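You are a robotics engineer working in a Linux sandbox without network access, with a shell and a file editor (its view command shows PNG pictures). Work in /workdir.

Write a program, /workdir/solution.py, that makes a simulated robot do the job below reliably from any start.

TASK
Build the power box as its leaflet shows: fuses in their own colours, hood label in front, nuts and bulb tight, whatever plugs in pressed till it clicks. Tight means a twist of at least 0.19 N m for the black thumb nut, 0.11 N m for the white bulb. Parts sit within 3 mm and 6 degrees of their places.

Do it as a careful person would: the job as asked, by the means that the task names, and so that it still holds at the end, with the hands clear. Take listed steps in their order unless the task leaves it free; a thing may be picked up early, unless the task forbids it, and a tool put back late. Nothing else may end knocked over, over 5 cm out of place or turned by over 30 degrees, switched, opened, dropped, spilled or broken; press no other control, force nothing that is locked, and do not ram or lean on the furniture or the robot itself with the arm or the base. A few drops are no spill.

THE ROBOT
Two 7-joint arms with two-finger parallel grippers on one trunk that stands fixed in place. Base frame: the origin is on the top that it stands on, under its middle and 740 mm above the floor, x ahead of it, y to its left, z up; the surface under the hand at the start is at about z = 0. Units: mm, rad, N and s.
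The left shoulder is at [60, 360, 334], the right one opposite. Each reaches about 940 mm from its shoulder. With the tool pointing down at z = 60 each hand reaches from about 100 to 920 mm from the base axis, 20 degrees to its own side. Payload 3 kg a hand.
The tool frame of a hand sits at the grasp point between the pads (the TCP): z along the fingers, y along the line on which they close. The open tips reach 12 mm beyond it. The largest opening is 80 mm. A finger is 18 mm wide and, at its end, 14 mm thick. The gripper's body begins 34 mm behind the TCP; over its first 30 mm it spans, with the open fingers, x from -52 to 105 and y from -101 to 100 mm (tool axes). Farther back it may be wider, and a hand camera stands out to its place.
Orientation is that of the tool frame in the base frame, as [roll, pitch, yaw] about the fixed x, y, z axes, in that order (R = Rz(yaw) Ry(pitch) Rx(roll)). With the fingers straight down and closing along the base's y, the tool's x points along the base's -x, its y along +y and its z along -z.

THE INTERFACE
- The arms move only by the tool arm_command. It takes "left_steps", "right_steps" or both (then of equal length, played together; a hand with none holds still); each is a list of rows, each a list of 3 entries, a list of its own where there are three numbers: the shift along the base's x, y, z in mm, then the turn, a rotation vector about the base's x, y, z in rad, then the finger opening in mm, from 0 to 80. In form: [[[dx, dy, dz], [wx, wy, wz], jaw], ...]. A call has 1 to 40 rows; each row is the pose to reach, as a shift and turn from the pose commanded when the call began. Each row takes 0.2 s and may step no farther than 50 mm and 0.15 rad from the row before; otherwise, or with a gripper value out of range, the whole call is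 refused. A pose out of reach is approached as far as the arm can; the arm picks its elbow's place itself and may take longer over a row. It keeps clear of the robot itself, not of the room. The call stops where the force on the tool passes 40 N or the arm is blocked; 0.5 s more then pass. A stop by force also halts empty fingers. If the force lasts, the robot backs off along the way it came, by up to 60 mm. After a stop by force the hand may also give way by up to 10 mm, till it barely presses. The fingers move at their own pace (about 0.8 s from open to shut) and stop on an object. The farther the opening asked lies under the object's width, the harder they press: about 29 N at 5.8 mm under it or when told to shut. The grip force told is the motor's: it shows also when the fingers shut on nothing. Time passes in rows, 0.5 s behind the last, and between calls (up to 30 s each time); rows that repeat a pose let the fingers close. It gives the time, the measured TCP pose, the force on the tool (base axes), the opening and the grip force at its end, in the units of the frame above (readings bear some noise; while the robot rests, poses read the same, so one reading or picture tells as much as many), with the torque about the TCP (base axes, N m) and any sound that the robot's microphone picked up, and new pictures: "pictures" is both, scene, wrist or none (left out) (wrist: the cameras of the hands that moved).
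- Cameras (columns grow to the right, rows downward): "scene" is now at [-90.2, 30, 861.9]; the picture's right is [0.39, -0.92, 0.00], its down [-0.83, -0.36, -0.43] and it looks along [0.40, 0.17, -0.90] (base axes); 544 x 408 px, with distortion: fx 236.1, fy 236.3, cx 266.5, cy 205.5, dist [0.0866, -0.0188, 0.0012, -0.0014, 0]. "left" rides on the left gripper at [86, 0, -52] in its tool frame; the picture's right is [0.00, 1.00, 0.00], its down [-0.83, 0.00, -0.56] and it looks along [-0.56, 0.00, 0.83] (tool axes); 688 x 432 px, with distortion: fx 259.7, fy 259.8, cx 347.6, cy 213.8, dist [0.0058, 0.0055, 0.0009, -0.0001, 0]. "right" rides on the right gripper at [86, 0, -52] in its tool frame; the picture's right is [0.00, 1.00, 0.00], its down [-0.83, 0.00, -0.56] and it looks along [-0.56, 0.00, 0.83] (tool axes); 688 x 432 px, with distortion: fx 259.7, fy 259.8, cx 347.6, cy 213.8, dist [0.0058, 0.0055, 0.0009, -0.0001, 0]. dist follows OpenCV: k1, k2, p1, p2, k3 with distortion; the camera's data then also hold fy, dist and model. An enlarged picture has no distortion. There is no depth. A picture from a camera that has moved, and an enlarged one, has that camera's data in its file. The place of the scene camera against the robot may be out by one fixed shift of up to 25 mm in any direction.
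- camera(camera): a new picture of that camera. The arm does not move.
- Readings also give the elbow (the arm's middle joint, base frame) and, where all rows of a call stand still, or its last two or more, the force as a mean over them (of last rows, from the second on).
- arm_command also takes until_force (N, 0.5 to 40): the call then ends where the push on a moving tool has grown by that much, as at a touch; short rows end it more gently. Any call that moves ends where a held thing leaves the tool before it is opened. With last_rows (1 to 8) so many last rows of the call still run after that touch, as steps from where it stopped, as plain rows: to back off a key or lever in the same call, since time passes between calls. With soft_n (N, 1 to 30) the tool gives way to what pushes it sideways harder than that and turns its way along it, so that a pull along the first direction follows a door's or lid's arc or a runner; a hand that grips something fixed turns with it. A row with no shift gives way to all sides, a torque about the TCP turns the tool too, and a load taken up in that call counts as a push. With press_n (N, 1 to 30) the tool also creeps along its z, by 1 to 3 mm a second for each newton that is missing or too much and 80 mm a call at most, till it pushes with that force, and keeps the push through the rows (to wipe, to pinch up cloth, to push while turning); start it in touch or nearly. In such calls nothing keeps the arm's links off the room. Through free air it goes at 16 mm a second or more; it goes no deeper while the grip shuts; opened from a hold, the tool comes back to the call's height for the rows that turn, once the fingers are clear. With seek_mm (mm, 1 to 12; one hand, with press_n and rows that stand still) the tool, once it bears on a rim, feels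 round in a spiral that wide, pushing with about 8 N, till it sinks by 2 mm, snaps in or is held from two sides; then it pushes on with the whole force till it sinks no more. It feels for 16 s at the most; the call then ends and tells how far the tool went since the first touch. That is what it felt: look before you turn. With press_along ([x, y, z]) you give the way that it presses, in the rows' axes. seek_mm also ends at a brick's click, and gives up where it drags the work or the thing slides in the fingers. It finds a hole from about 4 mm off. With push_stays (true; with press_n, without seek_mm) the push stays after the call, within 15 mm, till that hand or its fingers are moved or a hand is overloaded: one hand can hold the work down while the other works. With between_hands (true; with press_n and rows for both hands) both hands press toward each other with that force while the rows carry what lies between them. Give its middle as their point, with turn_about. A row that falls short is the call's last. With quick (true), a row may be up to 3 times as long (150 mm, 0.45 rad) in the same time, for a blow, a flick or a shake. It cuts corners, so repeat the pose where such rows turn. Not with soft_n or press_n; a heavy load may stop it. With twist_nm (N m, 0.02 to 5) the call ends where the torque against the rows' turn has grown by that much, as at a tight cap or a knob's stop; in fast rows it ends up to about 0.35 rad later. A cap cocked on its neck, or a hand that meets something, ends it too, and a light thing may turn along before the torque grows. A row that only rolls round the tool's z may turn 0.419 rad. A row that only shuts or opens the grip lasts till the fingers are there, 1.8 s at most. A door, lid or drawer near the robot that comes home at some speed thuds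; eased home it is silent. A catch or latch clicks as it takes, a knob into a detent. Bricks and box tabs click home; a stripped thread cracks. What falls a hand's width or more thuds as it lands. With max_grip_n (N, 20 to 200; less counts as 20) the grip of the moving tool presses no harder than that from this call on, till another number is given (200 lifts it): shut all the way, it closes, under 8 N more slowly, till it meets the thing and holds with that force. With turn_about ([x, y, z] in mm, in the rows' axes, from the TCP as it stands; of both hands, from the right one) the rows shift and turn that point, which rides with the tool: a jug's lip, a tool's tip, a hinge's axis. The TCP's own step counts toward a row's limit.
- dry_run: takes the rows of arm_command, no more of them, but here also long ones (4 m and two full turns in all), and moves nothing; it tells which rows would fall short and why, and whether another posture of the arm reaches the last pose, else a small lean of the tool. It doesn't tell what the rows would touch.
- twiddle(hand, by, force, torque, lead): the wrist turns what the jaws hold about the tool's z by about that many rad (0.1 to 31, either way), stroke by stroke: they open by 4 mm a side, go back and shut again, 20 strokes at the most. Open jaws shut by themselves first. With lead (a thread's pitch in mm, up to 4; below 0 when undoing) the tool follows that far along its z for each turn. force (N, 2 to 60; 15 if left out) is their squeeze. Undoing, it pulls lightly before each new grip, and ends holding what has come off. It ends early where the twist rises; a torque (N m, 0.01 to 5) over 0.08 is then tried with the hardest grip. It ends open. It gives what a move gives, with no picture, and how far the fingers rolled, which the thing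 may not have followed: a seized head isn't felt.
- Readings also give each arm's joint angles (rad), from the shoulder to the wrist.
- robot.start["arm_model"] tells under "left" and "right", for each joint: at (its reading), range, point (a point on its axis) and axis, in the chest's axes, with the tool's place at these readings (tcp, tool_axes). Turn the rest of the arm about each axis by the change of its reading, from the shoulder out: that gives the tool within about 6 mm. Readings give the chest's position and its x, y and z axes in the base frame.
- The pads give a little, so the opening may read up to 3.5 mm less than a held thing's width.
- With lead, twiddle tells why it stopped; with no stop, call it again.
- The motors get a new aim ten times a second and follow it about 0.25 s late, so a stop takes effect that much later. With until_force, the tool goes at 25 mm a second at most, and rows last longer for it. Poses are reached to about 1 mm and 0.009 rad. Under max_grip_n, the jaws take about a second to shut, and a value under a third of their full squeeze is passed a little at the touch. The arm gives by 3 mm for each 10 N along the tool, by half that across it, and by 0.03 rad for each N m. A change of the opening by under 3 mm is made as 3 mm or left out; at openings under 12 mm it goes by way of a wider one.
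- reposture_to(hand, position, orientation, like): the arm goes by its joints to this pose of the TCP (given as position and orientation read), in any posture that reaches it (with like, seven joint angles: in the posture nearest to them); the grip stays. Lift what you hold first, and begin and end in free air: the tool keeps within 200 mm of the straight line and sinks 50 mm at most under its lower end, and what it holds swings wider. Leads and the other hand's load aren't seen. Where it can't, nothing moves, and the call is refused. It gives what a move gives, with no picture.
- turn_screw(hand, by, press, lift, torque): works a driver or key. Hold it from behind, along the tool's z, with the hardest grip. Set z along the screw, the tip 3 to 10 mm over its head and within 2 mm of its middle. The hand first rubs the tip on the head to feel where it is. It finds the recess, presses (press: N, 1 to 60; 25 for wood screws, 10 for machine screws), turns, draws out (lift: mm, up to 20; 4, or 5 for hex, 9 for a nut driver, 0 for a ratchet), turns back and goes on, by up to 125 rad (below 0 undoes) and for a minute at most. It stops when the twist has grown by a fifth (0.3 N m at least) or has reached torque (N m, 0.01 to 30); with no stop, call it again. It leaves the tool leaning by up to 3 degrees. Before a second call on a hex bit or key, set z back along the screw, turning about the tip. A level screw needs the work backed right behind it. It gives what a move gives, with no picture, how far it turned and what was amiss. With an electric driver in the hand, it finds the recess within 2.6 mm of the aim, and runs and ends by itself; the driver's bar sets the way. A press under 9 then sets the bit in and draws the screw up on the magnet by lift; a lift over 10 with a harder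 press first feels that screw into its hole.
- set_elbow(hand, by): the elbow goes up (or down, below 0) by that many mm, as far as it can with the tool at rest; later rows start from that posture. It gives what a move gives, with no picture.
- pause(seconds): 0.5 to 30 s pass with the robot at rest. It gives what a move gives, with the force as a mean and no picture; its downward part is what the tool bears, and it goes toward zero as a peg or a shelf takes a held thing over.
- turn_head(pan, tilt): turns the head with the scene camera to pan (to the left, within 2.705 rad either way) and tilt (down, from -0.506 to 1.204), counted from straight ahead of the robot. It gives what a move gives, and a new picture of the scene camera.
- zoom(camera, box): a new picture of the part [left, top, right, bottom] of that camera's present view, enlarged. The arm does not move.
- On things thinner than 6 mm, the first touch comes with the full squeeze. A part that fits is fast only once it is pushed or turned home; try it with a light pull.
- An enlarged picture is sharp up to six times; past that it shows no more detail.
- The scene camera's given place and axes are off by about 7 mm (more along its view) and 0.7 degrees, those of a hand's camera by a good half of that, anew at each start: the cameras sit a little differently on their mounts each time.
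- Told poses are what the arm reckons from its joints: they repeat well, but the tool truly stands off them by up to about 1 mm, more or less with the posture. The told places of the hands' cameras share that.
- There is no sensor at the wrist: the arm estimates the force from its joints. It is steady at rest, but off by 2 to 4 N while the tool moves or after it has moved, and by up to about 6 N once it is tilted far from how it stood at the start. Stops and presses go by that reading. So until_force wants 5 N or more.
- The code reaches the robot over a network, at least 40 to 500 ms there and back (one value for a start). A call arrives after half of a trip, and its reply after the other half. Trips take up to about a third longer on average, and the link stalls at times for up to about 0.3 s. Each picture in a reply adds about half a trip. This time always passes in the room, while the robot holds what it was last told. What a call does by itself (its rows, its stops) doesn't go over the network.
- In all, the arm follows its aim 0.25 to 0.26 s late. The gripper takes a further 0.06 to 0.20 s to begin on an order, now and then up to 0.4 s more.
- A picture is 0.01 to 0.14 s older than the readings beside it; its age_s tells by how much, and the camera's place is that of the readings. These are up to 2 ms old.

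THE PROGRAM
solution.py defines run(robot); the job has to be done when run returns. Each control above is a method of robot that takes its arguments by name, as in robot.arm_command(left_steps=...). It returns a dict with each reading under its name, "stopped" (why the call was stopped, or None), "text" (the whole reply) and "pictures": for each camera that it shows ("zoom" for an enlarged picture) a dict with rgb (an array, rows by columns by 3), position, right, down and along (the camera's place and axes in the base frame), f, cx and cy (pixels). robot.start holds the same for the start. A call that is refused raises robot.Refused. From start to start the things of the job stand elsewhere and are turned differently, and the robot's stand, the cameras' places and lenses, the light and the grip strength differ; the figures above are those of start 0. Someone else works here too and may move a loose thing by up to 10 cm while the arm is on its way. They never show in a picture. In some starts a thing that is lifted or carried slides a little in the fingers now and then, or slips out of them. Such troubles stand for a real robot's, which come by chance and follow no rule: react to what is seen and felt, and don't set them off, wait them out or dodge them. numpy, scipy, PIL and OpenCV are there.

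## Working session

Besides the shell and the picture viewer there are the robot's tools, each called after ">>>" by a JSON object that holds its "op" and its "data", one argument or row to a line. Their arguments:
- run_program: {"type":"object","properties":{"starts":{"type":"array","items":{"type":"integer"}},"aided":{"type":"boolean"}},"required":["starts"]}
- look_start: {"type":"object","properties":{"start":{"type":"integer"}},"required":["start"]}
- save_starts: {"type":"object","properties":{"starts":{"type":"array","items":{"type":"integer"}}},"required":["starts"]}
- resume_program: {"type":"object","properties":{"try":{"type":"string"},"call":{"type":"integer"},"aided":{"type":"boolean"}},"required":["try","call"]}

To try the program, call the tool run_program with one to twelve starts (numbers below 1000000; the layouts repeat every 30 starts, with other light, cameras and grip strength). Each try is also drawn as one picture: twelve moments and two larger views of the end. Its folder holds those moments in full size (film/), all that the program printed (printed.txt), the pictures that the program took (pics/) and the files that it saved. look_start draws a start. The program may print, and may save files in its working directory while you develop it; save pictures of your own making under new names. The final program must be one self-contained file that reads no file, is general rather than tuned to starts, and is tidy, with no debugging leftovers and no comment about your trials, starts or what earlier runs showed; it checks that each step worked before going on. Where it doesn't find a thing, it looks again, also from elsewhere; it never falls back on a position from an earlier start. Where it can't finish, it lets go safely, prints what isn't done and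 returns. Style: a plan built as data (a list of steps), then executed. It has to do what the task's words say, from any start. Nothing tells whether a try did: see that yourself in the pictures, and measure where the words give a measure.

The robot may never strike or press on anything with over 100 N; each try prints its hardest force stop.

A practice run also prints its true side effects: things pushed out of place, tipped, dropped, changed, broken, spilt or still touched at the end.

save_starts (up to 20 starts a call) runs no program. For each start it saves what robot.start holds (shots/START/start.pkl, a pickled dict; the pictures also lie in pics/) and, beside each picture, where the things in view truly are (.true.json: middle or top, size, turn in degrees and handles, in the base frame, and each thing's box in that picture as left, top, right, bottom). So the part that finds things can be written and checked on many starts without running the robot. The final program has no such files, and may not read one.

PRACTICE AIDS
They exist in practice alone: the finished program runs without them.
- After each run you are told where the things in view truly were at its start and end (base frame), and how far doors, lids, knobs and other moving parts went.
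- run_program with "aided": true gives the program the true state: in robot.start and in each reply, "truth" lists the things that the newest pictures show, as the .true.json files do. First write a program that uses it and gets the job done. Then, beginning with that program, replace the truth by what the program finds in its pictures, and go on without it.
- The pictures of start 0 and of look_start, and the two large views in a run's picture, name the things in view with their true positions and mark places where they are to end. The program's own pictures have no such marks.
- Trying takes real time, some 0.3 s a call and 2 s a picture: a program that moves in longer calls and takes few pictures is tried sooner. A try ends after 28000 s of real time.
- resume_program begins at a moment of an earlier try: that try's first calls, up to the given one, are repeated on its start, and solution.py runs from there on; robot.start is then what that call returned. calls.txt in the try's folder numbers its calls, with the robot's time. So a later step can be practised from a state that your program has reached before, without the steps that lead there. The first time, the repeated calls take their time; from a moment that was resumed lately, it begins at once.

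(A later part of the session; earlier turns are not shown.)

```bash
cd /workdir; cat src/80_bench.py src/85_lookout.py
```

```text
# ---------------------------------------------------------------------------
# The bench: what stands where, and getting about in it
# ---------------------------------------------------------------------------

PARKED = np.array([-2.2, 0.05, 0, 1.85, 0, 1.25, 0])


@dataclass(eq=False)
class Thing:
    """A thing on its own, in a hand or built into another thing; `local` is its frame within that carrier's.

    `ghosts` are poses at which it was expected in vain."""
    kind: Kind
    local: Frame
    carrier: object = None
    lost: bool = False
    ghosts: list = field(default_factory=list)

    @property
    def frame(self):
        return self.carrier.frame @ self.local if self.carrier else self.local

    @property
    def middle(self):
        return self.frame(self.kind.middle)

    @property
    def corners(self):
        return self.frame(self.kind.shape.corners)

    @property
    def height_doubt(self):
        return RESTING if usualness(self.kind, self.frame) >= 0 else 1.5

    def put(self, frame, carrier=None):
        self.local, self.carrier, self.lost = (carrier.frame.inv @ frame if carrier else frame), carrier, False

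    def lose(self, last):
        self.local, self.carrier, self.lost = last, None, True

    def is_near(self, other, mm):
        return other is not self and np.linalg.norm(other.middle - self.middle) < self.kind.radius + other.kind.radius + mm


def surroundings(outline):
    """The wall behind the table and the benches beside it."""
    (_, right), (far, left) = np.sort(outline, 0)[1:3]
    return Kind("surroundings", [block(far + 195, 0, 400, 2000, 0, 1500, None),
                                 *(block(400, y, 1100, 800, 0, 280, None) for y in (right - 500, left + 500))], None)


class Bench:
    """Both arms and all things, and the ways between them."""

    def __init__(self, robot):
        readings = dict(robot.start)
        self.arms = [Arm(robot, readings, side) for side in ("left", "right")]
        self.things, self.fixtures, self.reliefs = [], [MOUNTS], {}

    def other(self, arm):
        return self.arms[arm is self.arms[0]]

    def first(self, kind):
        return next(thing for thing in self.things if thing.kind is kind)

    def relief(self, without=None):
        """The relief of all that isn't in a hand; it is made anew only when something has moved."""
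        items = [(t.kind, t.frame) for t in self.things if t is not without and t.carrier not in self.arms]
        key = len(self.fixtures), *(frame.p.tobytes() for _, frame in items)
        if key not in self.reliefs:
            self.reliefs = {**dict(list(self.reliefs.items())[-1:]), key: Relief([(kind, Frame()) for kind in self.fixtures] + items)}
        return self.reliefs[key]

    def room(self, arm, without=None, standing=False):
        """The obstacles for one arm, with the other one parked or where it is standing."""
        other = self.other(arm)
        return Room(self.relief(without), [*TRUNK, *other.rods(other.q if standing else PARKED)])

    def rooms(self, without):
        return {arm: self.room(arm, without) for arm in self.arms}

    def cargo(self, arm):
        return arm.load.local(arm.load.kind.skin) if arm.load else np.zeros((1, 3))

    def ways(self, arm, tools, prices, jaw, without=None, rise=0):
        """The ways to those of the tool poses that are clear and within reach."""
        room, (places, axes) = self.room(arm, without), stacked(tools)
        costs = np.where(room.over(placed(self.cargo(arm), places, axes), 4, 4), prices, np.inf)
        return list(ways_to(arm, room, places, axes, jaw, costs + room.crowding(places, axes, jaw), rise).values())

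    def travel(self, way, rise=0):
        """Brings the tool to `rise` mm above a way's pose: straight up, across by the joints, straight down."""
        arm, goal = way.arm, way.tool.raised(rise)
        jaw = arm.jaw if arm.load else way.jaw
        (q,), (reached,) = arm.chain.solve(*stacked([goal]), way.q[None], 15, relax=False)
        route = reached and find_route(arm.chain, self.room(arm, standing=True), arm.q, q, max(arm.opening, jaw), self.cargo(arm))
        if not route:
            raise arm.failure(goal, "there is no clear way")
        lift, swings = route
        if lift:
            arm.move(arm.tool.raised(lift))
        try:
            for posture in swings:
                arm.swing(posture)
        except Setback as setback:
            arm.failures.append(goal)
            if isinstance(setback, Balk):
                self.back_off(arm)
            raise
        if abs(jaw - arm.jaw) > 1:
            arm.set_jaw(jaw)
        arm.move(goal)

    def go(self, way, rise=0):
        """Travels, with the other arm out of the way."""
        idle = self.other(way.arm)
        if not idle.parked:
            self.travel(Way(0, idle, idle.chain.pose(PARKED), PARKED, idle.jaw))
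            idle.parked = True
        self.travel(way, rise)

    def back_off(self, arm):
        """Moves the tool a little to where it is farther from the robot's own body."""
        room, tool = self.room(arm, standing=True), arm.tool
        places = tool.p + 30 * unit([step for step in itertools.product((-1, 0, 1), (-1, 0, 1), (0, 1)) if any(step)])
        axes = np.tile(tool.R, (len(places), 1, 1))
        q, good = arm.chain.solve(places, axes, np.tile(arm.q, (len(places), 1)), 15, relax=False)
        good &= room.fits_hand(places, axes, arm.opening, 9, 9) & room.over(placed(self.cargo(arm), places, axes), 9, 9)
        berth = np.minimum(room.hand_berth(places, axes), room.arm_berth(arm.chain, q)) + 20 * np.minimum(arm.chain.margin(q), 0.3)
        if good.any():
            arm.glide(Frame(places[good][berth[good].argmax()], tool.R))


# ---------------------------------------------------------------------------
# Keeping track of things
# ---------------------------------------------------------------------------

LARGE_THINGS = [HOOD, CHASSIS, LEAFLET]
SMALL_THINGS = [PLATE, RACK, *[CELL] * len(WELLS), BULB, STAND, RELAY, BOARD, PLUG, RED_FUSE, BLUE_FUSE, NUT, NUT]
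LIKELY = 0.33

# Where to look when a thing isn't near its last place: the point on the table and the camera's height.
OUTLOOKS = [((420, 290), 590), ((420, -290), 590), ((170, 0), 400), ((400, 620), 400), ((400, -620), 400), ((560, 0), 400)]


class Lookout(Bench):
    """A bench that finds its things in the hand cameras' pictures."""

    def __init__(self, robot):
        super().__init__(robot)
        self.outline, self.table_colours = None, {}

    def spots(self, margin, spacing=6):
        """Places on the table, at least `margin` from its edges."""
        grid = np.mgrid[-60:900:spacing, -1000:1000:spacing].reshape(2, -1).T
        return grid[within(self.outline, grid, margin)]

    def survey(self):
        """Looks over the whole table with both cameras and finds everything on it."""
        for arm in self.arms:
            arm.glide(arm.tool.shifted((-20, 0, 400 - arm.tool.p[2])))
        tints = [self.first_look(arm, np.array([*point, height])) for arm, (point, height) in zip(self.arms, OUTLOOKS)]
        self.outline = table_outline(tints)
        self.fixtures, self.things = [MOUNTS, surroundings(self.outline)], []
        for kind in LARGE_THINGS + SMALL_THINGS:
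            find = search(kind, tints, self.spots(60 if kind in LARGE_THINGS else 15), [(t.kind.shape, t.frame) for t in self.things])
            self.things.append(Thing(kind, find.frame, lost=find.likeness < LIKELY))
            for t in tints:
                t.explain(kind.solids if find.likeness > LIKELY else [], find.frame)
                if kind is LARGE_THINGS[-1]:
                    t.confine(self.outline)
        self.things = [t for t in self.things if t.kind.grips or t.kind in LARGE_THINGS or not t.lost]

    def first_look(self, arm, eye):
        """Finds how an arm's camera sits, and takes its view of the table."""
        for shift in (0, 40, -40):
            tool = arm.facing(eye + shift * X, eye * (1, 1, 0), 0)
            self.travel(easiest(self.ways(arm, [tool], 0, 80)))
            if arm.calibrate():
                break
        view = arm.panorama(3)
        self.table_colours[arm] = table_colour(view)
        return self.tints(arm, view, None)

    def tints(self, arm, view, sought):
        """The colours in a view that the known things don't account for, apart from the one that is sought."""
        tints = Tints(view, self.table_colours[arm])
        if sought and not sought.lost:
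            tints.reserve(sought.corners)
        tints.explain(MOUNTS.solids + COLUMNS, Frame())
        if sought:
            for thing in self.things:
                if sought not in (thing, thing.carrier) and not thing.lost:
                    tints.explain(thing.kind.solids, thing.frame)
            tints.confine(self.outline)
        return tints

    def screens(self, thing):
        """The things that may hide part of this one."""
        return [(t.kind.shape, t.frame) for t in self.things if t.is_near(thing, 150) and not t.lost]

    def fit(self, thing, views, cov):
        return fit_edges([(thing.kind.shape, view) for view in views], thing.frame, cov, self.screens(thing))

    def refit(self, thing, views, *covs):
        """Corrects a thing's pose, with the first doubt that lets it fit about as well as any; tells whether it does."""
        fits = [self.fit(thing, views, cov) for cov in covs]
        fit = next(fit for fit in fits if fit.support > max(other.support for other in fits) - 0.06)
        if fit.support > 0.4:
            thing.put(fit.frame, thing.carrier)
        return fit.support > 0.4

    def is_credible(self, thing, find, caution=0):
        """Whether a find looks enough like the thing, and doesn't float."""
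        skin = find.frame(thing.kind.skin)
        return find.likeness > LIKELY + caution and (skin[:, 2] - self.relief(thing).heights(skin, 9)).min() < 12

    def examine(self, arm, thing):
        """Makes sure from near by that a thing lies as was thought, and corrects its pose and its neighbours'."""
        kind, view = thing.kind, arm.look(thing.corners, 50)
        for other in self.things:
            if other.is_near(thing, 30) and not other.carrier and other.kind is not LEAFLET:
                self.refit(other, [view], doubt((3, 3, 1), (0.3, 0.3, 1 + 60 / other.kind.radius)))
        spots = np.mgrid[-30:31:5, -30:31:5].reshape(2, -1).T + thing.middle[:2]
        tints, screens = [self.tints(arm, view, thing)], self.screens(thing)
        cov = doubt((3, 3, thing.height_doubt), (1, 1, 1 + 60 / kind.radius), pivot=thing.middle - thing.frame.p)
        thought = settled(kind, thing.frame, tints, screens)
        bonus = 0.02 + usualness(kind, kind.resting(0, 0, thought.R)) - usualness(kind, thought)
        find = search(kind, tints, spots, screens, [(thought, cov, bonus)], 1)
        if kind.subtle and kind.alike(thing.frame, kind.twin_of(find.frame), 12, 15):
            find.frame = kind.twin_of(find.frame)
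        as_thought = kind.alike(thing.frame, find.frame, 12, 15)
        if kind.radius > 60:
            found = as_thought and find.support > 0.55 - 0.1 * len(thing.ghosts)
        else:
            found = self.is_credible(thing, find, 0.1) or as_thought and (find.likeness > LIKELY or find.support > 0.5)
        if not found:
            thing.ghosts.append(thing.frame)
            thing.lose(thing.frame)
            raise Setback(f"the {kind.name} isn't where it was")
        thing.put(kind.nearest(find.frame, thing.frame))
        if not as_thought:
            raise Setback(f"the {kind.name} lies otherwise than was thought")
        return view

    def tell_from_twin(self, thing, view):
        """Looks from very near whether a thing is the other way round than was thought."""
        thought = self.fit(thing, [view], doubt(1, 1))
        twin = fit_edges([(thing.kind.shape, view)], thing.kind.twin_of(thought.frame), doubt(0.4, 0.4), self.screens(thing))
        if twin.support > thought.support + 0.04:
            thing.put(thing.kind.twin_of(thing.frame))
            raise Setback(f"the {thing.kind.name} is turned otherwise than was thought")

    def overlook(self, point, height, tried):
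        """Takes a camera to a new place over a point of the table; returns its arm."""
        target, ways = np.array([*point, 0]), []
        eyes = [target + (dx, dy, height) for dx, dy in itertools.product((0, -130, 130), repeat=2)]
        prices = [np.linalg.norm((eye - target)[:2]) / 100 + 5 * any(np.linalg.norm(eye - other) < 100 for other in tried) for eye in eyes]
        for arm in [arm for arm in self.arms if arm.load] or self.arms:
            tools = [arm.facing(eye, target, bearing) for eye in eyes for bearing in range(0, 360, 45)]
            ways += self.ways(arm, tools, np.repeat(prices, 8) + 2 * arm.parked, arm.jaw)
        way = easiest(ways)
        if way:
            self.go(way)
            tried.append(way.tool(way.arm.camera.p))
        return way and way.arm

    def relocate(self, thing):
        """Looks for a lost thing, first around its last place and then all over the table."""
        kind, last, tried = thing.kind, thing.middle[:2], []
        spots = self.spots(15)
        near = spots[np.linalg.norm(spots - last, axis=1) < 200]
        outlooks = sorted(OUTLOOKS, key=lambda outlook: np.linalg.norm(outlook[0] - last) - outlook[1])
        for (point, height), region in [*[((last, 260 + kind.radius), near)] * 2, *((outlook, spots) for outlook in outlooks)]:
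            arm = len(region) and self.overlook(point, height, tried)
            if not arm:
                continue
            tints = self.tints(arm, arm.panorama(2 if height < 500 else 3), thing)
            for ghost in thing.ghosts[:-1]:
                tints.explain(kind.solids, ghost)
            others = [(t.kind.shape, t.frame) for t in self.things if thing not in (t, t.carrier) and not t.lost]
            find = search(kind, [tints], region, others)
            if self.is_credible(thing, find):
                return thing.put(find.frame)
        thing.ghosts.clear()
        raise Setback(f"the {kind.name} is nowhere to be seen")
```

```bash
cd /workdir; cat src/30_kinematics.py src/40_parts.py
```

```text
# ---------------------------------------------------------------------------
# Arm kinematics
# ---------------------------------------------------------------------------

LINK_RADII = np.array([56, 56, 56, 56, 45, 43, 43, 43, 48])


class Chain:
    """The joints of one arm; all methods work on many postures at once."""

    def __init__(self, model, chest):
        self.at = np.array(model["at"])
        self.low, self.high = np.array(model["range"]).T
        self.points, self.axes = chest(model["point"]), unit(model["axis"]) @ chest.R.T
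        u, _, vt = np.linalg.svd(np.array(model["tool_axes"]).T)
        self.tool = chest @ Frame(model["tcp"], u @ vt)
        self.shoulder, self.hand = self.points[0], np.sign(self.axes[0, 2])

    def forward(self, q):
        """Tool places and axes, and the points and axes of all joints."""
        R, p = np.tile(np.eye(3), (len(q), 1, 1)), np.zeros((len(q), 3))
        points, axes = [], []
        for point, axis, angle in zip(self.points, self.axes, (q - self.at).T):
            points.append(R @ point + p)
            axes.append(R @ axis)
            K = cross_matrix(axis)
            R = R @ (np.eye(3) + np.sin(angle)[:, None, None] * K + (1 - np.cos(angle))[:, None, None] * (K @ K))
            p = points[-1] - R @ point
        return R @ self.tool.p + p, R @ self.tool.R, np.stack(points, 1), np.stack(axes, 1)

    def pose(self, q):
        (place,), (axes,), _, _ = self.forward(q[None])
        return Frame(place, axes)

    def margin(self, q):
        return np.minimum(q - self.low, self.high - q).min(-1)

    def strain(self, q):
        """How awkward postures are (elbow swung aside, wrist twisted, joints near their ends), and the gradient of that."""
        beyond = q - np.clip(q, self.low + 0.35, self.high - 0.35)
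        twisted = (q - np.clip(q, -1.2, 1.2)) * (0, 0, 0, 0, 1, 0, 0)
        rest = q * (0.03, 0, 0.3, 0, 0.1, 0, 0)
        return (rest * q + twisted ** 2 + 12 * beyond ** 2).sum(-1), 2 * (rest + twisted + 12 * beyond)

    def solve(self, places, axes, q, steps=60, relax=True):
        """Postures for tool poses, starting from q, and whether each one reaches its pose."""
        q = np.array(q, float)
        for step in range(steps + 1):
            if relax and step % 10 == 9:
                mirrored = q * (1, -1, 1, 1, 1, 1, 1) - np.sign(q) * (np.pi, 0, np.pi, 0, 0, 0, 0)
                q = np.where((self.strain(mirrored)[0] < self.strain(q)[0])[:, None], mirrored, q)
            p, R, points, joint_axes = self.forward(q)
            error = np.c_[(places - p) / 300, Rotation.from_matrix(axes @ R.transpose(0, 2, 1)).as_rotvec()]
            if step == steps:
                return q, np.linalg.norm(error, axis=1) < 0.003
            J = np.concatenate([np.cross(joint_axes, p[:, None] - points) / 300, joint_axes], 2).transpose(0, 2, 1)
            ease = np.clip(np.minimum(q - self.low, self.high - q) / 0.1, 0.02, 1)[:, :, None]
            JT = J.transpose(0, 2, 1) * ease
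            inverse = JT @ np.linalg.inv(J @ JT + 3e-4 * np.eye(6))
            drift = -0.12 * self.strain(q)[1][..., None] * (relax and step < steps - 6)
            move = (drift + inverse @ (error[..., None] - J @ drift))[..., 0]
            move *= np.minimum(1, 0.35 / np.maximum(np.abs(move).max(1, keepdims=True), 1e-9))
            q = np.clip(q + move, self.low + 0.01, self.high - 0.01)

    def seeds(self, places, axes, swing):
        """Starting postures that face the places, with the elbow swung aside by `swing` and the wrist turned to suit."""
        q = np.tile([0, 0.1, swing, 2.2, 0.6 * swing, 0.9, 0], (len(places), 1)).astype(float)
        for joint, goal in ((0, places - self.shoulder), (6, axes[:, :, 0])):
            p, R, _, joint_axes = self.forward(q)
            now = p - self.shoulder if joint == 0 else R[:, :, 0]
            axis = joint_axes[:, joint]
            now = now - axis * (now * axis).sum(1, keepdims=True)
            angle = np.arctan2((np.cross(now, goal) * axis).sum(1), (now * goal).sum(1))
            middle = (self.low[joint] + self.high[joint]) / 2
            q[:, joint] = (angle - middle + np.pi) % (2 * np.pi) + middle - np.pi
        return np.clip(q, self.low + 0.1, self.high - 0.1)

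    def balls(self, q):
        """Centres of the balls of LINK_RADII that cover the arm from its elbow to its wrist."""
        _, _, points, axes = self.forward(q)
        elbow, wrist, ahead, aside = points[:, 3], points[:, 4], self.hand * axes[:, 4], self.hand * axes[:, 5]
        return np.stack([points[:, 2], elbow + 55 * axes[:, 3], elbow - 55 * axes[:, 3], wrist - 280 * ahead,
                         *(wrist - back * ahead + out * aside for back, out in ((190, 25), (120, 62), (55, 78), (0, 78))),
                         wrist], 1)


# ---------------------------------------------------------------------------
# The gripper, in its tool frame
# ---------------------------------------------------------------------------

def slab(x, y, z):
    """A level rectangle between two pairs of bounds."""
    return ring(np.mean(x), np.mean(y), z, np.ptp(x), np.ptp(y))


def loft(*rings):
    return Solid(rings, None, edges=False)


FINGER = Shape([loft(slab((-8.8, 9), (0, 15), -6.4), slab((-8.8, 9), (0, 14.2), 9.5), slab((-7, 7), (0, 13), 11.3)),
                loft(slab((-10.4, 10.4), (15, 24), -21.3), slab((-9, 9), (8, 15.4), -6.4)),
                loft(slab((-11.4, 11.4), (11.5, 26.5), -36), slab((-11.4, 11.4), (11.5, 26), -22))])
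PALM = Shape([loft(slab((-32, 32), (-101, 101), -110), slab((-32, 32), (-101, 101), -85),
                   slab((-21, 21), (-101, 101), -60), slab((-14, 14), (-100, 100), -34)),
              loft(slab((-52, -28), (-16, 16), -84), slab((-52, -28), (-16, 16), -46)),
              loft(slab((73, 110), (-16, 16), -87), slab((73, 110), (-16, 16), -47)),
              loft(slab((28, 82), (-12, 12), -100), slab((28, 82), (-12, 12), -70)),
              lathe(0, 0, [(46, -200), (46, -110)], None, 12, edges=False)])
HAND_BALLS = np.array([*((0, y, z, 24) for y in (-78, -39, 0, 39, 78) for z in (-58, -80)), (88, 0, -58, 19),
                       (60, 0, -85, 17), (-40, 0, -65, 18), *((0, 0, z, 48) for z in (-140, -195, -250)),
                       (0, 25, 0, 12), (0, -25, 0, 12), (0, 36, -28, 12), (0, -36, -28, 12)])
FINGER_SKIN, PALM_SKIN = FINGER.skin(4), PALM.skin(11)
FINGER_EDGES = np.array([
    [(9.0, 9.37, 9.1), (9.11, 9.32, -6.4)], [(8.05, 0.59, 9.77), (8.98, 14.2, 9.36)],
    [(8.98, 14.2, 9.36), (9.14, 14.25, -6.38)], [(9.12, 7.94, -6.42), (-7.87, 7.97, -6.38)],
    [(-7.87, 7.97, -6.38), (-7.94, 0.29, -6.15)], [(9.12, 7.94, -6.42), (10.52, 16.61, -21.57)],
    [(9.14, 15.41, -6.13), (10.41, 24.06, -21.03)], [(11.39, 11.62, -23.57), (10.88, 15.91, -23.32)]])


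def finger_frames(opening):
    return [flat(0, opening / 2), flat(0, -opening / 2, yaw=180)]


def finger_lines(opening):
    one = FINGER_EDGES + Y * opening / 2
    return Lines(*np.concatenate([one, one * (1, -1, 1)]).transpose(1, 0, 2))


# ---------------------------------------------------------------------------
# The parts; each frame sits under the middle of the part as it stands when built in
# ---------------------------------------------------------------------------

ROUND = 24


@dataclass(frozen=True)
class Grip:
    """The pads close across `width`, along the bearing `across` of the part.

    `height` is where they hold it from straight above, `slanted` where they may hold it at a slant, and
    `depths` how far back from those places they may stay. On a ball they may also be rolled."""
    across: float
    width: float
    height: float
    slanted: tuple = ()
    depths: tuple = (0, 4, 8)
    rolls: tuple = (0,)


@dataclass(eq=False)
class Kind:
    """`symmetry` counts the like poses in a full turn about z; `lying` lists the other ways to rest on a table;
    `perch` is how high it stands in its holder, and a `shaky` one is better put down lying.
    After the turn `twin` it looks nearly the same; if that is `subtle`, it shows only from very near."""
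    name: str
    solids: list
    colour: str
    symmetry: int = 1
    grips: tuple = ()
    lying: tuple = ()
    perch: float = 0
    shaky: bool = False
    twin: np.ndarray = None
    subtle: bool = False

    @cached_property
    def radius(self):
        return np.linalg.norm(np.ptp(np.vstack([s.rings.reshape(-1, 3) for s in self.solids]), axis=0)) / 2

    @cached_property
    def shape(self):
        return Shape(self.solids, np.clip(self.radius / 40, 0.7, 2.5))

    @cached_property
    def middle(self):
        return (self.shape.corners.min(0) + self.shape.corners.max(0)) / 2

    @cached_property
    def skin(self):
        return self.shape.skin(np.clip(self.radius / 8, 5, 12))

    @cached_property
    def spins(self):
        return [flat(0, 0, yaw=360 * k / self.symmetry) for k in range(self.symmetry)]

    @cached_property
    def holds(self):
        """The ways to hold it from straight above, and all ways to hold it."""
        return [Holds(self, list(possible_holds(self, slanted))) for slanted in (False, True)]

    @cached_property
    def paint(self):
        """Points on the bare coloured faces: their places, normals and indices into COLOURS."""
        patches = []
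        for index, solid in enumerate(self.solids):
            if solid.colour in COLOURS:
                points, normals = solid.surface(min(self.radius / 7, 15))
                bare = self.shape.gaps(points + 0.4 * normals) > 0
                for mark in (s for s in self.solids[index + 1:] if s.mark):
                    planes = mark.faces()[2]
                    bare &= ((points - 0.5 * normals) @ planes[:, :3].T > planes[:, 3]).any(1)
                patches.append(np.c_[points, normals, np.full(len(points), list(COLOURS).index(solid.colour))][bare])
        patches = np.vstack(patches)
        return patches[:, :3], patches[:, 3:6], patches[:, 6].astype(int)

    @cached_property
    def heart(self):
        """The middle of the faces in its main colour."""
        return self.paint[0][self.paint[2] == list(COLOURS).index(self.colour)].mean(0)

    def plain(self, frame):
        """The like pose of a round part that has its x level and its y rising; any other part's as it is."""
        if self.symmetry != ROUND or abs(frame.R[2, 2]) > 0.9999:
            return frame
        return frame @ flat(0, 0, yaw=np.degrees(np.arctan2(-frame.R[2, 0], frame.R[2, 1])))

    def nearest(self, frame, other):
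        """Of the poses that are like `frame`, the one that is turned least from the other."""
        R, pitch = frame.R.T @ other.R, 360 / self.symmetry
        yaw = np.degrees(np.arctan2(R[1, 0] - R[0, 1], R[0, 0] + R[1, 1]))
        return frame @ flat(0, 0, yaw=yaw if self.symmetry == ROUND else pitch * round(yaw / pitch))

    def alike(self, a, b, mm, degrees=12):
        """Whether two poses of the part differ by less than this, at its middle."""
        return (a @ Frame(self.middle)).is_near(self.nearest(b, a) @ Frame(self.middle), mm, degrees)

    def twin_of(self, frame):
        return frame @ Frame(self.middle, self.twin) @ Frame(-self.middle)

    def lowest(self, frame):
        return frame(self.shape.corners)[:, 2].min()

    def resting(self, x, y, R, level=0.0):
        """The part turned by R, with its middle over (x, y) and its lowest point on the level."""
        return Frame((*((x, y) - (R @ self.middle)[:2]), level - (self.shape.corners @ R[2]).min()), R)


def both(make):
    return [make(side) for side in (-1, 1)]


def fuse(colour):
    return Kind(f"{colour} fuse", [
        block(0, 0, 29, 9, 12, 34, colour, 1), *both(lambda s: block(8.5 * s, 0, 7.8, 1.5, 0, 12, "mirror")),
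        *both(lambda s: slot(8.5 * s, 0, 4, 2.4, 34, "mirror"))], colour, 2,
        (Grip(90, 9, 27, (23,)), Grip(0, 29, 27, (17, 22), (0, 4, 8, 11))), (about(X, 90), about(Y, 90)), 8, True)


WELLS = [(x, y) for x in (-80, -40, 0) for y in (-26, 26)]
STUDS = (-112, 32)
GLOBE = [(22.5 * np.cos(a), 43.5 + 22.5 * np.sin(a)) for a in np.radians(np.arange(-60, 85, 12))]

CHASSIS = Kind("chassis", [
    block(0, 0, 288.2, 143.9, 0, 14, "steel", 3), slot(0, 0, 276.5, 132.5, 22, corner=2), slot(0, 0, 268.2, 124.1, 22),
    *both(lambda s: block(136.2 * s, 0, 4, 131, 14, 22, "dark", edges=False)),
    *both(lambda s: block(0, 64.1 * s, 275, 4, 14, 22, "dark", edges=False)),
    block(-40, 0, 120, 94, 14, 32, "dark", 3), *(circle(x, y, 16.6, 32) for x, y in WELLS),
    *(lathe(x, 0, [(6.9, 14), (6.9, 81.5)], "dark") for x in STUDS),
    *(lathe(x, 0, [(3, 81.5), (3, 99), (2.8, 100.5)], "steel") for x in STUDS),
    block(78, -42, 36, 18, 14, 30, "red", 2), block(78, 42, 36, 18, 14, 30, "blue", 2),
    *(slot(78 + x, y, 8.9, 2.5, 30) for x in (-8.5, 8.5) for y in (-42, 42)),
    block(78, 0, 32.1, 32.1, 14, 30, "white", 2), *(slot(78 + x, y, 7.1, 2.5, 30) for x in (-8, 8) for y in (-8, 8)),
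    block(119.1, 0, 11.4, 57, 14, 29.8, "dark"), slot(119.1, 0, 2.5, 48.6, 29.8)], "dark", twin=about(Z, 180))
CELL = Kind("cell", [
    lathe(0, 0, [(16, 0), (16, 65.3), (15.3, 66)], "blue"), circle(0, 0, 13.5, 66, "red"),
    lathe(0, 0, [(6.5, 66), (6.5, 68)], "steel")], "blue", ROUND, (Grip(0, 32, 61, (56, 45, 33), (0, 4)),),
    (about(X, 90), about(X, 180)), twin=about(X, 180))
RED_FUSE, BLUE_FUSE = fuse("red"), fuse("blue")
RELAY = Kind("relay", [
    block(0, 0, 28, 28, 12, 38.5, "yellow", 1),
    *(block(x, y, 6.3, 1.5, 0, 12, "mirror") for x in (-8, 8) for y in (-8, 8))], "yellow", 2,
    (Grip(90, 28, 32, (27,)), Grip(0, 28, 32, (27,)), Grip(90, 28, 39)), (about(X, 90), about(Y, 90)),
    twin=about(Z, 90), subtle=True)
BOARD = Kind("charger board", [
    block(0, 0, 1.8, 47.5, 0, 58, "green"), block(0, 0, 9.6, 35.6, 36.4, 56.8, "mirror"),
    *both(lambda s: slot(3 * s, 0, 3.6, 35.6, 56.8, "white", edges=False))], "white", 2,
    (Grip(0, 9.6, 51, (47,)), Grip(90, 47.5, 51, (45, 35), (0, 4, 8, 11)), Grip(0, 9.6, 56)),
    (about(Y, 84), about(X, 90)), 5, True)
PLATE = Kind("contact plate", [
    block(0, 0, 168, 80, 0, 6, "orange", 10), block(0, 0, 59, 13, 6, 18, "dark", 1),
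    *both(lambda s: circle(72 * s, 0, 3.5, 6)), *both(lambda s: slot(0, 26 * s, 108, 14, 6))], "orange", 2,
    (Grip(90, 13, 19, (21,), (0, 2)), Grip(0, 59, 19, (21,), (0, 2))))
NUT = Kind("thumb nut", [
    lathe(0, 0, [(12.4, 3.5), (12.4, 15)], "dark"), circle(0, 0, 3.1, 15),
    lathe(0, 0, [(7, 0), (7, 3.5)], "dark")], "dark", ROUND, (Grip(0, 25, 15, (9,), (0, 4, 8, 11)),),
    (about(X, 90), about(X, 180)), twin=about(X, 180))
HOOD = Kind("hood", [
    block(0, 0, 283.4, 139.6, 0, 105, "orange"), block(0, 0, 69.5, 14, 122.5, 135, "dark", 1),
    *both(lambda s: block(30 * s, 0, 9, 12, 105, 122.5, "dark", edges=False)),
    lathe(-92, 0, [(14, 105), (14, 124.5)], "white"), circle(-92, 0, 9, 124.5),
    lathe(92, 0, [(13, 105), (13, 121.5)], "dark"), circle(92, 0, 7.5, 121.5)], "orange", 1,
    (Grip(90, 14, 130, (129,), (0, 4)), Grip(0, 69.5, 130, (129,), (0, 4))), perch=14, twin=about(Z, 180))
PLUG = Kind("plug", [
    lathe(0, 0, [(4.75, 0), (4.75, 13)], "red"), lathe(0, 0, [(12, 13), (12, 19)], "red"),
    lathe(0, 0, [(7.3, 19), (7.3, 26.5)], "red"),
    lathe(0, 0, [(11.5, 26.5), (12.8, 28), (12.8, 40.3), (11.3, 42)], "red")], "red", ROUND,
    (Grip(0, 25.5, 36, (33, 29)),), (about(X, 86), about(X, 180)), 6, True, about(X, 180))
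BULB = Kind("bulb", [
    lathe(0, 0, [(6, 0), (6, 14)], "mirror"), lathe(0, 0, [(9, 14), (11, 24)], "white"), lathe(0, 0, GLOBE, "white")],
    "white", ROUND, (Grip(0, 45, 46, (43.5,), (2,), (0, -25, 25, -50, 50)),), (about(X, 68),), 6, True)
RACK = Kind("rack", [
    block(0, 0, 280, 70, 0, 20, "wood", 3), slot(10, 0, 24, 20, 20), circle(110, 0, 5.1, 20),
    *(slot(x, 0, 26, 2.7, 20) for x in (-110, -50)), slot(60, 0, 2.7, 49.5, 20)], "wood")
STAND = Kind("bulb stand", [lathe(0, 0, [(30, 0), (30, 22)], "wood"), circle(0, 0, 7, 22)], "wood", ROUND)
LEAFLET = Kind("leaflet", [
    Solid([slab((0.571 * z, 190 - 0.11 * z), (-211, 211), z) for z in np.linspace(0, 266, 12)], "card", edges=False),
    slot(0, 0, 306, 422, 0, "print").at(Frame((76, 0, 133), about(Y, -60.3)))], "print")
MOUNTS = Kind("robot's feet", [
    lathe(0, 0, [(53, 0), (53, 48)], "steel", edges=False), block(-20, 0, 156, 62, 0, 102, "steel", edges=False),
    *both(lambda s: block(18, 360 * s, 226, 190, 0, 18, "steel", 40, edges=False)),
    *both(lambda s: block(25, 360 * s, 210, 150, 0, 70, "steel", 50, edges=False))], "steel")
COLUMNS = [*both(lambda s: lathe(60, 360 * s, [(70, 0), (70, 300)], "steel")), block(-20, 0, 80, 50, 100, 400, "steel")]

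# The robot's fixed bodies as rods (end, end, radius), with the berth that it gives them.
TRUNK = [((0, 0, 100), (-165, 0, 860), 24), ((-60, 0, 75), (10, 0, 75), 38), ((0, 0, 0), (0, 0, 20), 62),
         *both(lambda s: ((58, 360 * s, 0), (58, 360 * s, 104), 112)),
         *both(lambda s: ((60, 360 * s, 140), (60, 360 * s, 334), 73))]
```

```bash
cd /workdir; cat dev/harness.py dev/ctx.sh dev/go.sh dev/build.sh dev/core.py; ls runs/040_start121 | head -30
```

```text
"""development harness: logs calls, saves / restores state"""
from tr import *
import warnings; warnings.filterwarnings('ignore',message='Gimbal')
import resource, core, time, gzip, copyreg, io, builtins, traceback
KN={k.name:k for k in vars(core).values() if isinstance(k,Kind)}
D=np.array([1,1,1,57.3,57.3,57.3])
class Spy:
    def __init__(s,robot,n0=0):
        s._r=robot; s.n=n0; s.start=robot.start; s.Refused=robot.Refused; s.log=open('log.txt','w',buffering=1); G['spy']=s
    def __getattr__(s,name):
        f=getattr(s._r,name)
        def call(**k):
            s.n+=1
            a={x:(y if 'steps' not in x else '%dx(%.1f %.1f %.1f r%.1f j%.0f)'%(len(y),*y[-1][0],57.3*np.linalg.norm(y[-1][1]),y[-1][2])) for x,y in k.items() if x not in('like','orientation','position','press_along')}
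            try: r=f(**k)
            except s.Refused as e: s.n-=1; log(s.n,name[:6],k.get('hand'),np.round(k.get('position',0)),'REFUSED',str(e)[:60]); raise
            side=k.get('hand') or ('left' if 'left_steps' in k else 'right')
            if name!='zoom' and side+'_position' in r:
                known=('time_s','left_','right_','chest','head ','left joints','right joints','stops so far')
                rest=['touch' if 'changed by as much' in l else l for l in r['text'].split('\n') if l and not l.startswith(known)]
                log(s.n,name[:6],side[0],' '.join(str(y) if 'steps' in x else f'{x}={y:.3g}' for x,y in a.items() if x!='hand'),'-> t',r['time_s'],*r[side+'_position'],'F',*r[side+'_contact_force'],'w',r[side+'_gripper_width'],r[side+'_grip_force'],*rest,
                    'Tz',r[side+'_wrist_torque'][2],*(['q',*r[side+'_joint angles']] if name=='reposture_to' else []))
            return r
        return call
G={}
def log(*a):
    if 'spy' in G: print(*a,file=G['spy'].log)
    elif G.get('echo'): print(*a)
class Pk(pickle.Pickler):
    def persistent_id(s,o):
        if isinstance(o,Kind) and o.name in KN: return o.name
        if isinstance(o,Spy): return 'spy'
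        if isinstance(o,Relief): return 'rgb'
        if isinstance(o,np.ndarray) and o.ndim==3 and o.dtype==np.uint8: return 'rgb'
class Un(pickle.Unpickler):
    def persistent_load(s,p): return G.get('spy') if p=='spy' else None if p=='rgb' else KN[p]
def save(b,name):
    with gzip.open(f'state_{name}.pkl','wb',1) as f: Pk(f).dump((G['spy'].n,b))
    log('== state',name,'call',G['spy'].n)
def restore(robot,path):
    spy=Spy(robot) if robot else None; n,b=Un(gzip.open(path)).load()
    if spy: spy.n=n
    b.reliefs={}
    if robot: b.arms[0].readings.update({k:v for k,v in robot.start.items() if k.startswith(('left_','right_'))})
    return b
def snap(view,items,label):
    if 'spy' in G: os.makedirs('s',exist_ok=True); cv2.imwrite('s%04d_%s.jpg'%(G['spy'].n,label.replace(' ','')),draw(view,items),[1,85])
def wrap(cls,name):
    def deco(g):
        f=getattr(cls,name); setattr(cls,name,lambda *a,**k:g(f,*a,**k))
    return deco
def keep(name,obj):
    if 'spy' in G and G.get('keep'):
        with gzip.open('k%04d_%s.pkl'%(G['spy'].n,name.replace(' ','')),'wb',1) as f: pickle.dump(obj,f)
@wrap(Lookout,'refit')
def _(f,b,t,views,*covs):
    old=t.frame; G['fits']=[]; ok=f(b,t,views,*covs); who=sys._getframe(2).f_code.co_name
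    log('   fit',who,t.kind.name,' '.join('%.2f'%x.support for x in G['fits']),'n%d'%G['fits'][0].shown,np.round(np.r_[t.frame(t.kind.middle)-old(t.kind.middle),old.step_to(t.frame)[3:]*57.3],1),'' if ok else 'FAILED')
    if who!='examine': snap(views[-1],[(t.kind.shape,t.frame if ok else G['fits'][-1].frame)],who+'_'+t.kind.name)
    return ok
@wrap(Lookout,'fit')
def _(f,*a):
    r=f(*a); G.setdefault('fits',[]).append(r); return r
_search=core.search
def search_(kind,tints,spots,others,expected=(),rounds=3):
    top=not G.get('in'); G['in']=True
    try: r=_search(kind,tints,spots,others,expected,rounds)
    finally: G['in']=not top
    if top:
        log('   search',kind.name,'%.2f'%r.likeness,'s%.2f'%r.support,'bonus',r.bonus,r.frame, np.round(expected[0][0].step_to(kind.nearest(r.frame,expected[0][0]))*D,1) if expected else '')
        if len(tints)==1: snap(tints[0].view,[(kind.shape,r.frame)],'search_'+kind.name)
    return r
core.search=search_
@wrap(Lookout,'examine')
def _(f,b,arm,t):
    if 'spy' in G:
        with gzip.open('ex_%04d.pkl'%G['spy'].n,'wb',1) as o: Pk(o).dump((G['spy'].n,b))
        log('   examine',arm.side,b.things.index(t))
    return f(b,arm,t)
for cls,names in ((Handler,'take set_down put_aside touch free'),(Builder,'deliver screw find_again'),(Lookout,'relocate')):
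    for name in names.split():
        @wrap(cls,name)
        def _(f,b,*a,name=name):
            log('--',name,*['%s cost %.1f jaw %.0f %s'%(x.arm.side,x.cost,x.jaw,x.tool) if isinstance(x,Way) else '%s %s'%(x.kind.name,x.frame) if isinstance(x,Thing) else '' for x in a],'cpu %.0f'%time.process_time()); return f(b,*a)
@wrap(Builder,'advance')
def _(f,b,step):
    if 'spy' in G: save(b,'%04d'%G['spy'].n)
    try: return f(b,step)
    except Setback as e: log('!! SETBACK',e); raise
def finish(b,stop=len(PLAN)):
    t0=time.time()
    try:
        while len(b.built)<stop and b.carry_out(PLAN[len(b.built)]): log('==== done',PLAN[len(b.built)-1].name)
    except Exception: traceback.print_exc(limit=-4); log(traceback.format_exc())
    b.let_go(); print('built',len(b.built),'calls',G['spy'].n,'cpu %.0f'%time.process_time(),'MB',resource.getrusage(0).ru_maxrss//1024)
def whole(robot,stop=len(PLAN)):
    b=Builder(Spy(robot)); b.survey(); finish(b,stop)
def resume(robot,path,stop=len(PLAN)): finish(restore(robot,path),stop)
#!/bin/bash
# ctx.sh run : short context of each setback
grep -v -E 'arm_co [lr] [1-4]x\([-0-9. ]*r[0-9.]* j[0-9]*\) -> [^a-z]*t [^a-z]* w [-0-9. ]*$' $1/log.txt | sed 's/ Tz .*//; s/ cpu [0-9]*//; s/ F [-0-9. ]* w / w /; s/  */ /g' | grep -B${2:-6} -A${3:-0} -E '!! SETBACK|REFUSED' | cut -c1-${4:-190}
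#!/bin/bash
# go.sh [state file] [stop] : snapshots src+dev and writes the dev solution.py
S=/workdir/snap/$(date +%H%M%S); mkdir -p $S/dev $S/src; cp /workdir/src/*.py $S/src; cp /workdir/dev/{core,harness,tr,mont}.py $S/dev
if [ -z "$1" -o "$1" = - ]; then B="whole(robot,${2:-16})"; else B="resume(robot,'/workdir/$1',${2:-16})"; fi
cat > /workdir/solution.py <<F
import sys; sys.path.insert(0,'$S/dev')
from harness import *
def run(robot): $B
F
#!/bin/bash
cat /workdir/src/*.py > /workdir/solution.py && python -m pyflakes /workdir/solution.py 2>/dev/null; python -c "import ast;ast.parse(open('/workdir/solution.py').read())" && wc /workdir/solution.py
import glob, pickle, sys, os, json
_here=os.path.dirname(os.path.abspath(__file__))
for _f in sorted(glob.glob(_here+'/../src/*.py')):
    exec(compile(open(_f).read(), _f, 'exec'))
np.set_printoptions(precision=2,suppress=True,linewidth=170)
from mont import mont
def draw(view, items, scale=1, gamma=1):
    im=np.ascontiguousarray((255*(view.rgb[...,::-1]/255.)**gamma).astype(np.uint8))
    if scale!=1: im=cv2.resize(im,None,fx=scale,fy=scale,interpolation=cv2.INTER_CUBIC)
    for shape,frame in items:
        i=shape.seen_edges(frame.inv(view.frame.p)); P=frame(shape.points[i])
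        P=P[(view.depth(P)>10)]; P=P[~view.screened(P)] if len(P) else P
        for u in (view.project(P)+.5)*scale-.5:
            if 0<=u[0]<im.shape[1]-2 and 0<=u[1]<im.shape[0]-1: im[int(round(u[1])),int(round(u[0]))]=(0,255,0); im[int(round(u[1]))+1-1,int(round(u[0]))+1]=(0,255,0)
    return im
def hef(v): return Frame(v[:3],turn(v[3:]))
Frame.__repr__=lambda self: f"{np.round(self.p, 1)} {np.round(Rotation.from_matrix(self.R).as_euler('ZYX', degrees=True), 1)}"
calls.txt
ex_0041.pkl
ex_0078.pkl
ex_0110.pkl
ex_0139.pkl
ex_0158.pkl
ex_0186.pkl
ex_0215.pkl
ex_0252.pkl
ex_0282.pkl
ex_0321.pkl
ex_0328.pkl
ex_0359.pkl
ex_0396.pkl
ex_0455.pkl
ex_0476.pkl
ex_0496.pkl
ex_0518.pkl
ex_0540.pkl
ex_0560.pkl
ex_0585.pkl
ex_0605.pkl
ex_0628.pkl
ex_0648.pkl
ex_0672.pkl
ex_0695.pkl
ex_0715.pkl
ex_0737.pkl
ex_0757.pkl
ex_0779.pkl
```

```bash
cd /workdir; grep -n -E '^(--|!!|====)' runs/040_start121/log.txt | cut -c1-170 | sed -n '28,80p'
```

```text
380:==== done blue fuse into the blue holder
382:-- take relay [ 302.9 -485.5   -0.1] [158.5  -0.2  -0. ] right cost 0.9 jaw 34 [ 303.  -485.5   26.9] [158.5 -15.2 180. ] cpu 65
400:!! SETBACK the relay is turned otherwise than was thought
402:-- take relay [ 303.4 -487.1   -0.8] [-110.5   -0.3    0.2] right cost 0.9 jaw 34 [ 303.3 -486.9   26.2] [ 159.4  -14.8 -179.7] cpu 70
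422:-- set_down right cost 0.1 jaw 33 [439.3 150.   26.9] [ 179.3  -14.1 -179. ] cpu 72
434:-- take relay [439.9 151.2  -1. ] [-90.9   0.1  -0.8] left cost 0.3 jaw 34 [440.4 151.1  31. ] [  89.1   -0.1 -179.2] cpu 72
457:-- deliver  relay [438.1 148.8  50.2] [-91.5  -0.6  -0.2] cpu 74
476:==== done relay into its socket
478:-- take charger board [ 432.3 -478.4    5.1] [89.2  2.4  0. ] right cost 0.6 jaw 16 [ 439.7 -476.4   55.1] [ 173.5  -67.4 -173.9] cpu 77
502:-- deliver  charger board [ 432.2 -477.    53.9] [88.7 -0.5 -0.7] cpu 78
531:-- put_aside   cpu 79
532:-- set_down right cost 1.9 jaw 16 [439.8 168.9  53.8] [  89.8  -68.4 -179.3] cpu 81
543:!! SETBACK the charger board didn't go in
545:-- find_again  charger board [440.5 175.3   0. ] [0. 0. 0.] cpu 81
546:-- relocate charger board [440.5 175.3   0. ] [0. 0. 0.] cpu 81
552:-- take charger board [344.8 158.1   0.8] [-4.3 83.1 -3.5] right cost 1.2 jaw 54 [395.1 157.5  15.6] [ 178.9  -30.7 -179.5] cpu 89
567:-- set_down right cost 0.2 jaw 53 [ 625.3 -518.    15.2] [ 119.   -30.2 -179.6] cpu 90
579:-- take charger board [ 601.4 -475.     2.3] [-57.6  84.7   2.7] right cost 0.0 jaw 54 [ 623.7 -514.2   14.4] [119.7  -2.2 179.7] cpu 97
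594:-- set_down right cost 0.0 jaw 53 [ 622.6 -513.5   13.9] [ 120.1   -0.8 -179.5] cpu 98
604:-- take charger board [ 601.  -476.9    0.8] [-47.3  85.   11.9] right cost 0.1 jaw 54 [ 625.5 -518.3   15.1] [121.2 -17.6 178.9] cpu 105
621:-- set_down right cost 0.0 jaw 53 [ 624.4 -517.2   15.5] [ 119.   -13.  -179.7] cpu 106
631:-- take charger board [ 602.9 -475.7    0.6] [-66.3  83.9  -5.6] right cost 0.0 jaw 54 [ 625.  -514.9   13.4] [ 119.2   -1.4 -179.4] cpu 113
647:-- set_down right cost 0.0 jaw 53 [ 622.9 -514.1   14.2] [ 120.6    4.  -179.4] cpu 114
658:-- take charger board [ 600.5 -478.7    1.4] [-40.   84.8  18.1] right cost 0.1 jaw 54 [ 625.7 -519.8   15.7] [122.5 -17.5 178.3] cpu 120
673:-- set_down right cost 0.0 jaw 53 [ 624.5 -516.5   15.3] [120.4 -13.3 179.9] cpu 121
683:-- take charger board [ 600.8 -476.8    1. ] [-48.9  84.1  10.1] right cost 0.1 jaw 54 [ 626.  -519.1   15.6] [121.5 -24.2 178.9] cpu 127
701:-- put_aside   cpu 128
702:-- set_down right cost 0.2 jaw 53 [474.8 156.7  21.7] [121.3 -25.6 178.4] cpu 129
714:-- take charger board [449.2 199.5   5.6] [ 9.6 87.9 68.6] right cost 0.1 jaw 54 [474.2 157.2  16.4] [121.8 -21.7 177.9] cpu 138
729:-- set_down right cost 0.1 jaw 53 [484.9 174.5  15.6] [ 179.7  -16.  -179.7] cpu 139
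739:-- take charger board [438.2 175.    1.3] [ 7.9 86.   7.7] right cost 0.1 jaw 54 [486.6 175.   14.8] [-179.6  -18.6  179.4] cpu 147
755:-- set_down right cost 0.0 jaw 53 [ 634.5 -474.7   15.3] [180.  -13.5 179.9] cpu 148
767:-- take charger board [ 587.3 -474.9    1. ] [11.  84.3 10.7] right cost 0.0 jaw 54 [ 635.3 -474.9   15.9] [-179.3  -16.9  178.9] cpu 154
782:-- set_down right cost 0.0 jaw 53 [ 634.1 -474.7   17.1] [ 179.7  -15.9 -179.8] cpu 155
792:-- take charger board [ 587.3 -475.9    0.7] [ 4.7 83.9  4.3] right cost 0.0 jaw 54 [ 632.2 -475.7   13.4] [-179.6   -1.4  179.5] cpu 162
810:-- put_aside   cpu 163
811:-- set_down right cost 0.0 jaw 53 [482.9 175.3  19.7] [-178.4   -2.8  178.5] cpu 164
822:-- take charger board [436.3 175.2   6.7] [131.4  89.  130.2] right cost 0.0 jaw 54 [481.4 176.1  14.1] [-178.7   -0.7  179.2] cpu 174
839:-- set_down right cost 0.0 jaw 53 [ 627.2 -482.1   13.5] [ 149.7    5.4 -179.8] cpu 175
850:-- take charger board [ 591.2 -461.9    3.1] [-5.2 87.4 24. ] right cost 0.1 jaw 54 [ 633.6 -485.8   15.3] [151.2 -20.1 178.9] cpu 182
865:-- set_down right cost 0.0 jaw 53 [ 631.1 -484.2   16.3] [150.1 -15.7 179.5] cpu 183
875:-- take charger board [ 590.5 -460.8    1. ] [-25.3  83.6   4.5] right cost 0.0 jaw 54 [ 629.4 -483.1   14. ] [150.3  -1.1 179.5] cpu 190
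892:-- set_down right cost 0.0 jaw 53 [ 628.9 -483.1   13.5] [ 149.8   -1.6 -179.9] cpu 191
902:-- take charger board [ 591.2 -462.6    1.5] [-12.6  84.6  16.6] right cost 0.0 jaw 54 [ 633.1 -486.4   16. ] [151.3 -17.4 178.4] cpu 197
917:-- set_down right cost 0.0 jaw 53 [ 631.4 -484.5   16. ] [150.4 -12.8 179.9] cpu 198
927:-- take charger board [ 590.9 -461.2    0.9] [-20.6  84.2   9. ] right cost 0.1 jaw 54 [ 633.7 -485.7   15.4] [150.9 -24.3 179. ] cpu 205
944:-- set_down right cost 0.1 jaw 53 [ 632.3 -484.7   15.2] [150.3 -18.8 179.9] cpu 206
954:-- take charger board [ 591.1 -461.2    1.2] [-28.2  83.6   1.8] right cost 0.0 jaw 54 [ 629.9 -483.7   14.2] [150.   -1.1 179.8] cpu 213
971:-- set_down right cost 0.0 jaw 53 [ 628.6 -482.5   14.8] [149.7   0.2 179.7] cpu 214
981:-- take charger board [ 591.2 -462.6    1.5] [-12.1  84.6  16.9] right cost 0.0 jaw 54 [ 633.1 -486.2   16.1] [151.5 -17.3 178.3] cpu 220
997:-- set_down right cost 0.0 jaw 53 [ 631.6 -484.8   15.2] [150.4 -13.4 179.7] cpu 221
1007:-- take charger board [ 591.5 -461.6    0.9] [-20.2  84.2   9.1] right cost 0.1 jaw 54 [ 634.4 -486.    15.4] [151.1 -24.3 179. ] cpu 228
1024:-- set_down right cost 0.1 jaw 53 [ 632.  -484.8   15. ] [ 150.1  -20.3 -179.3] cpu 228
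```

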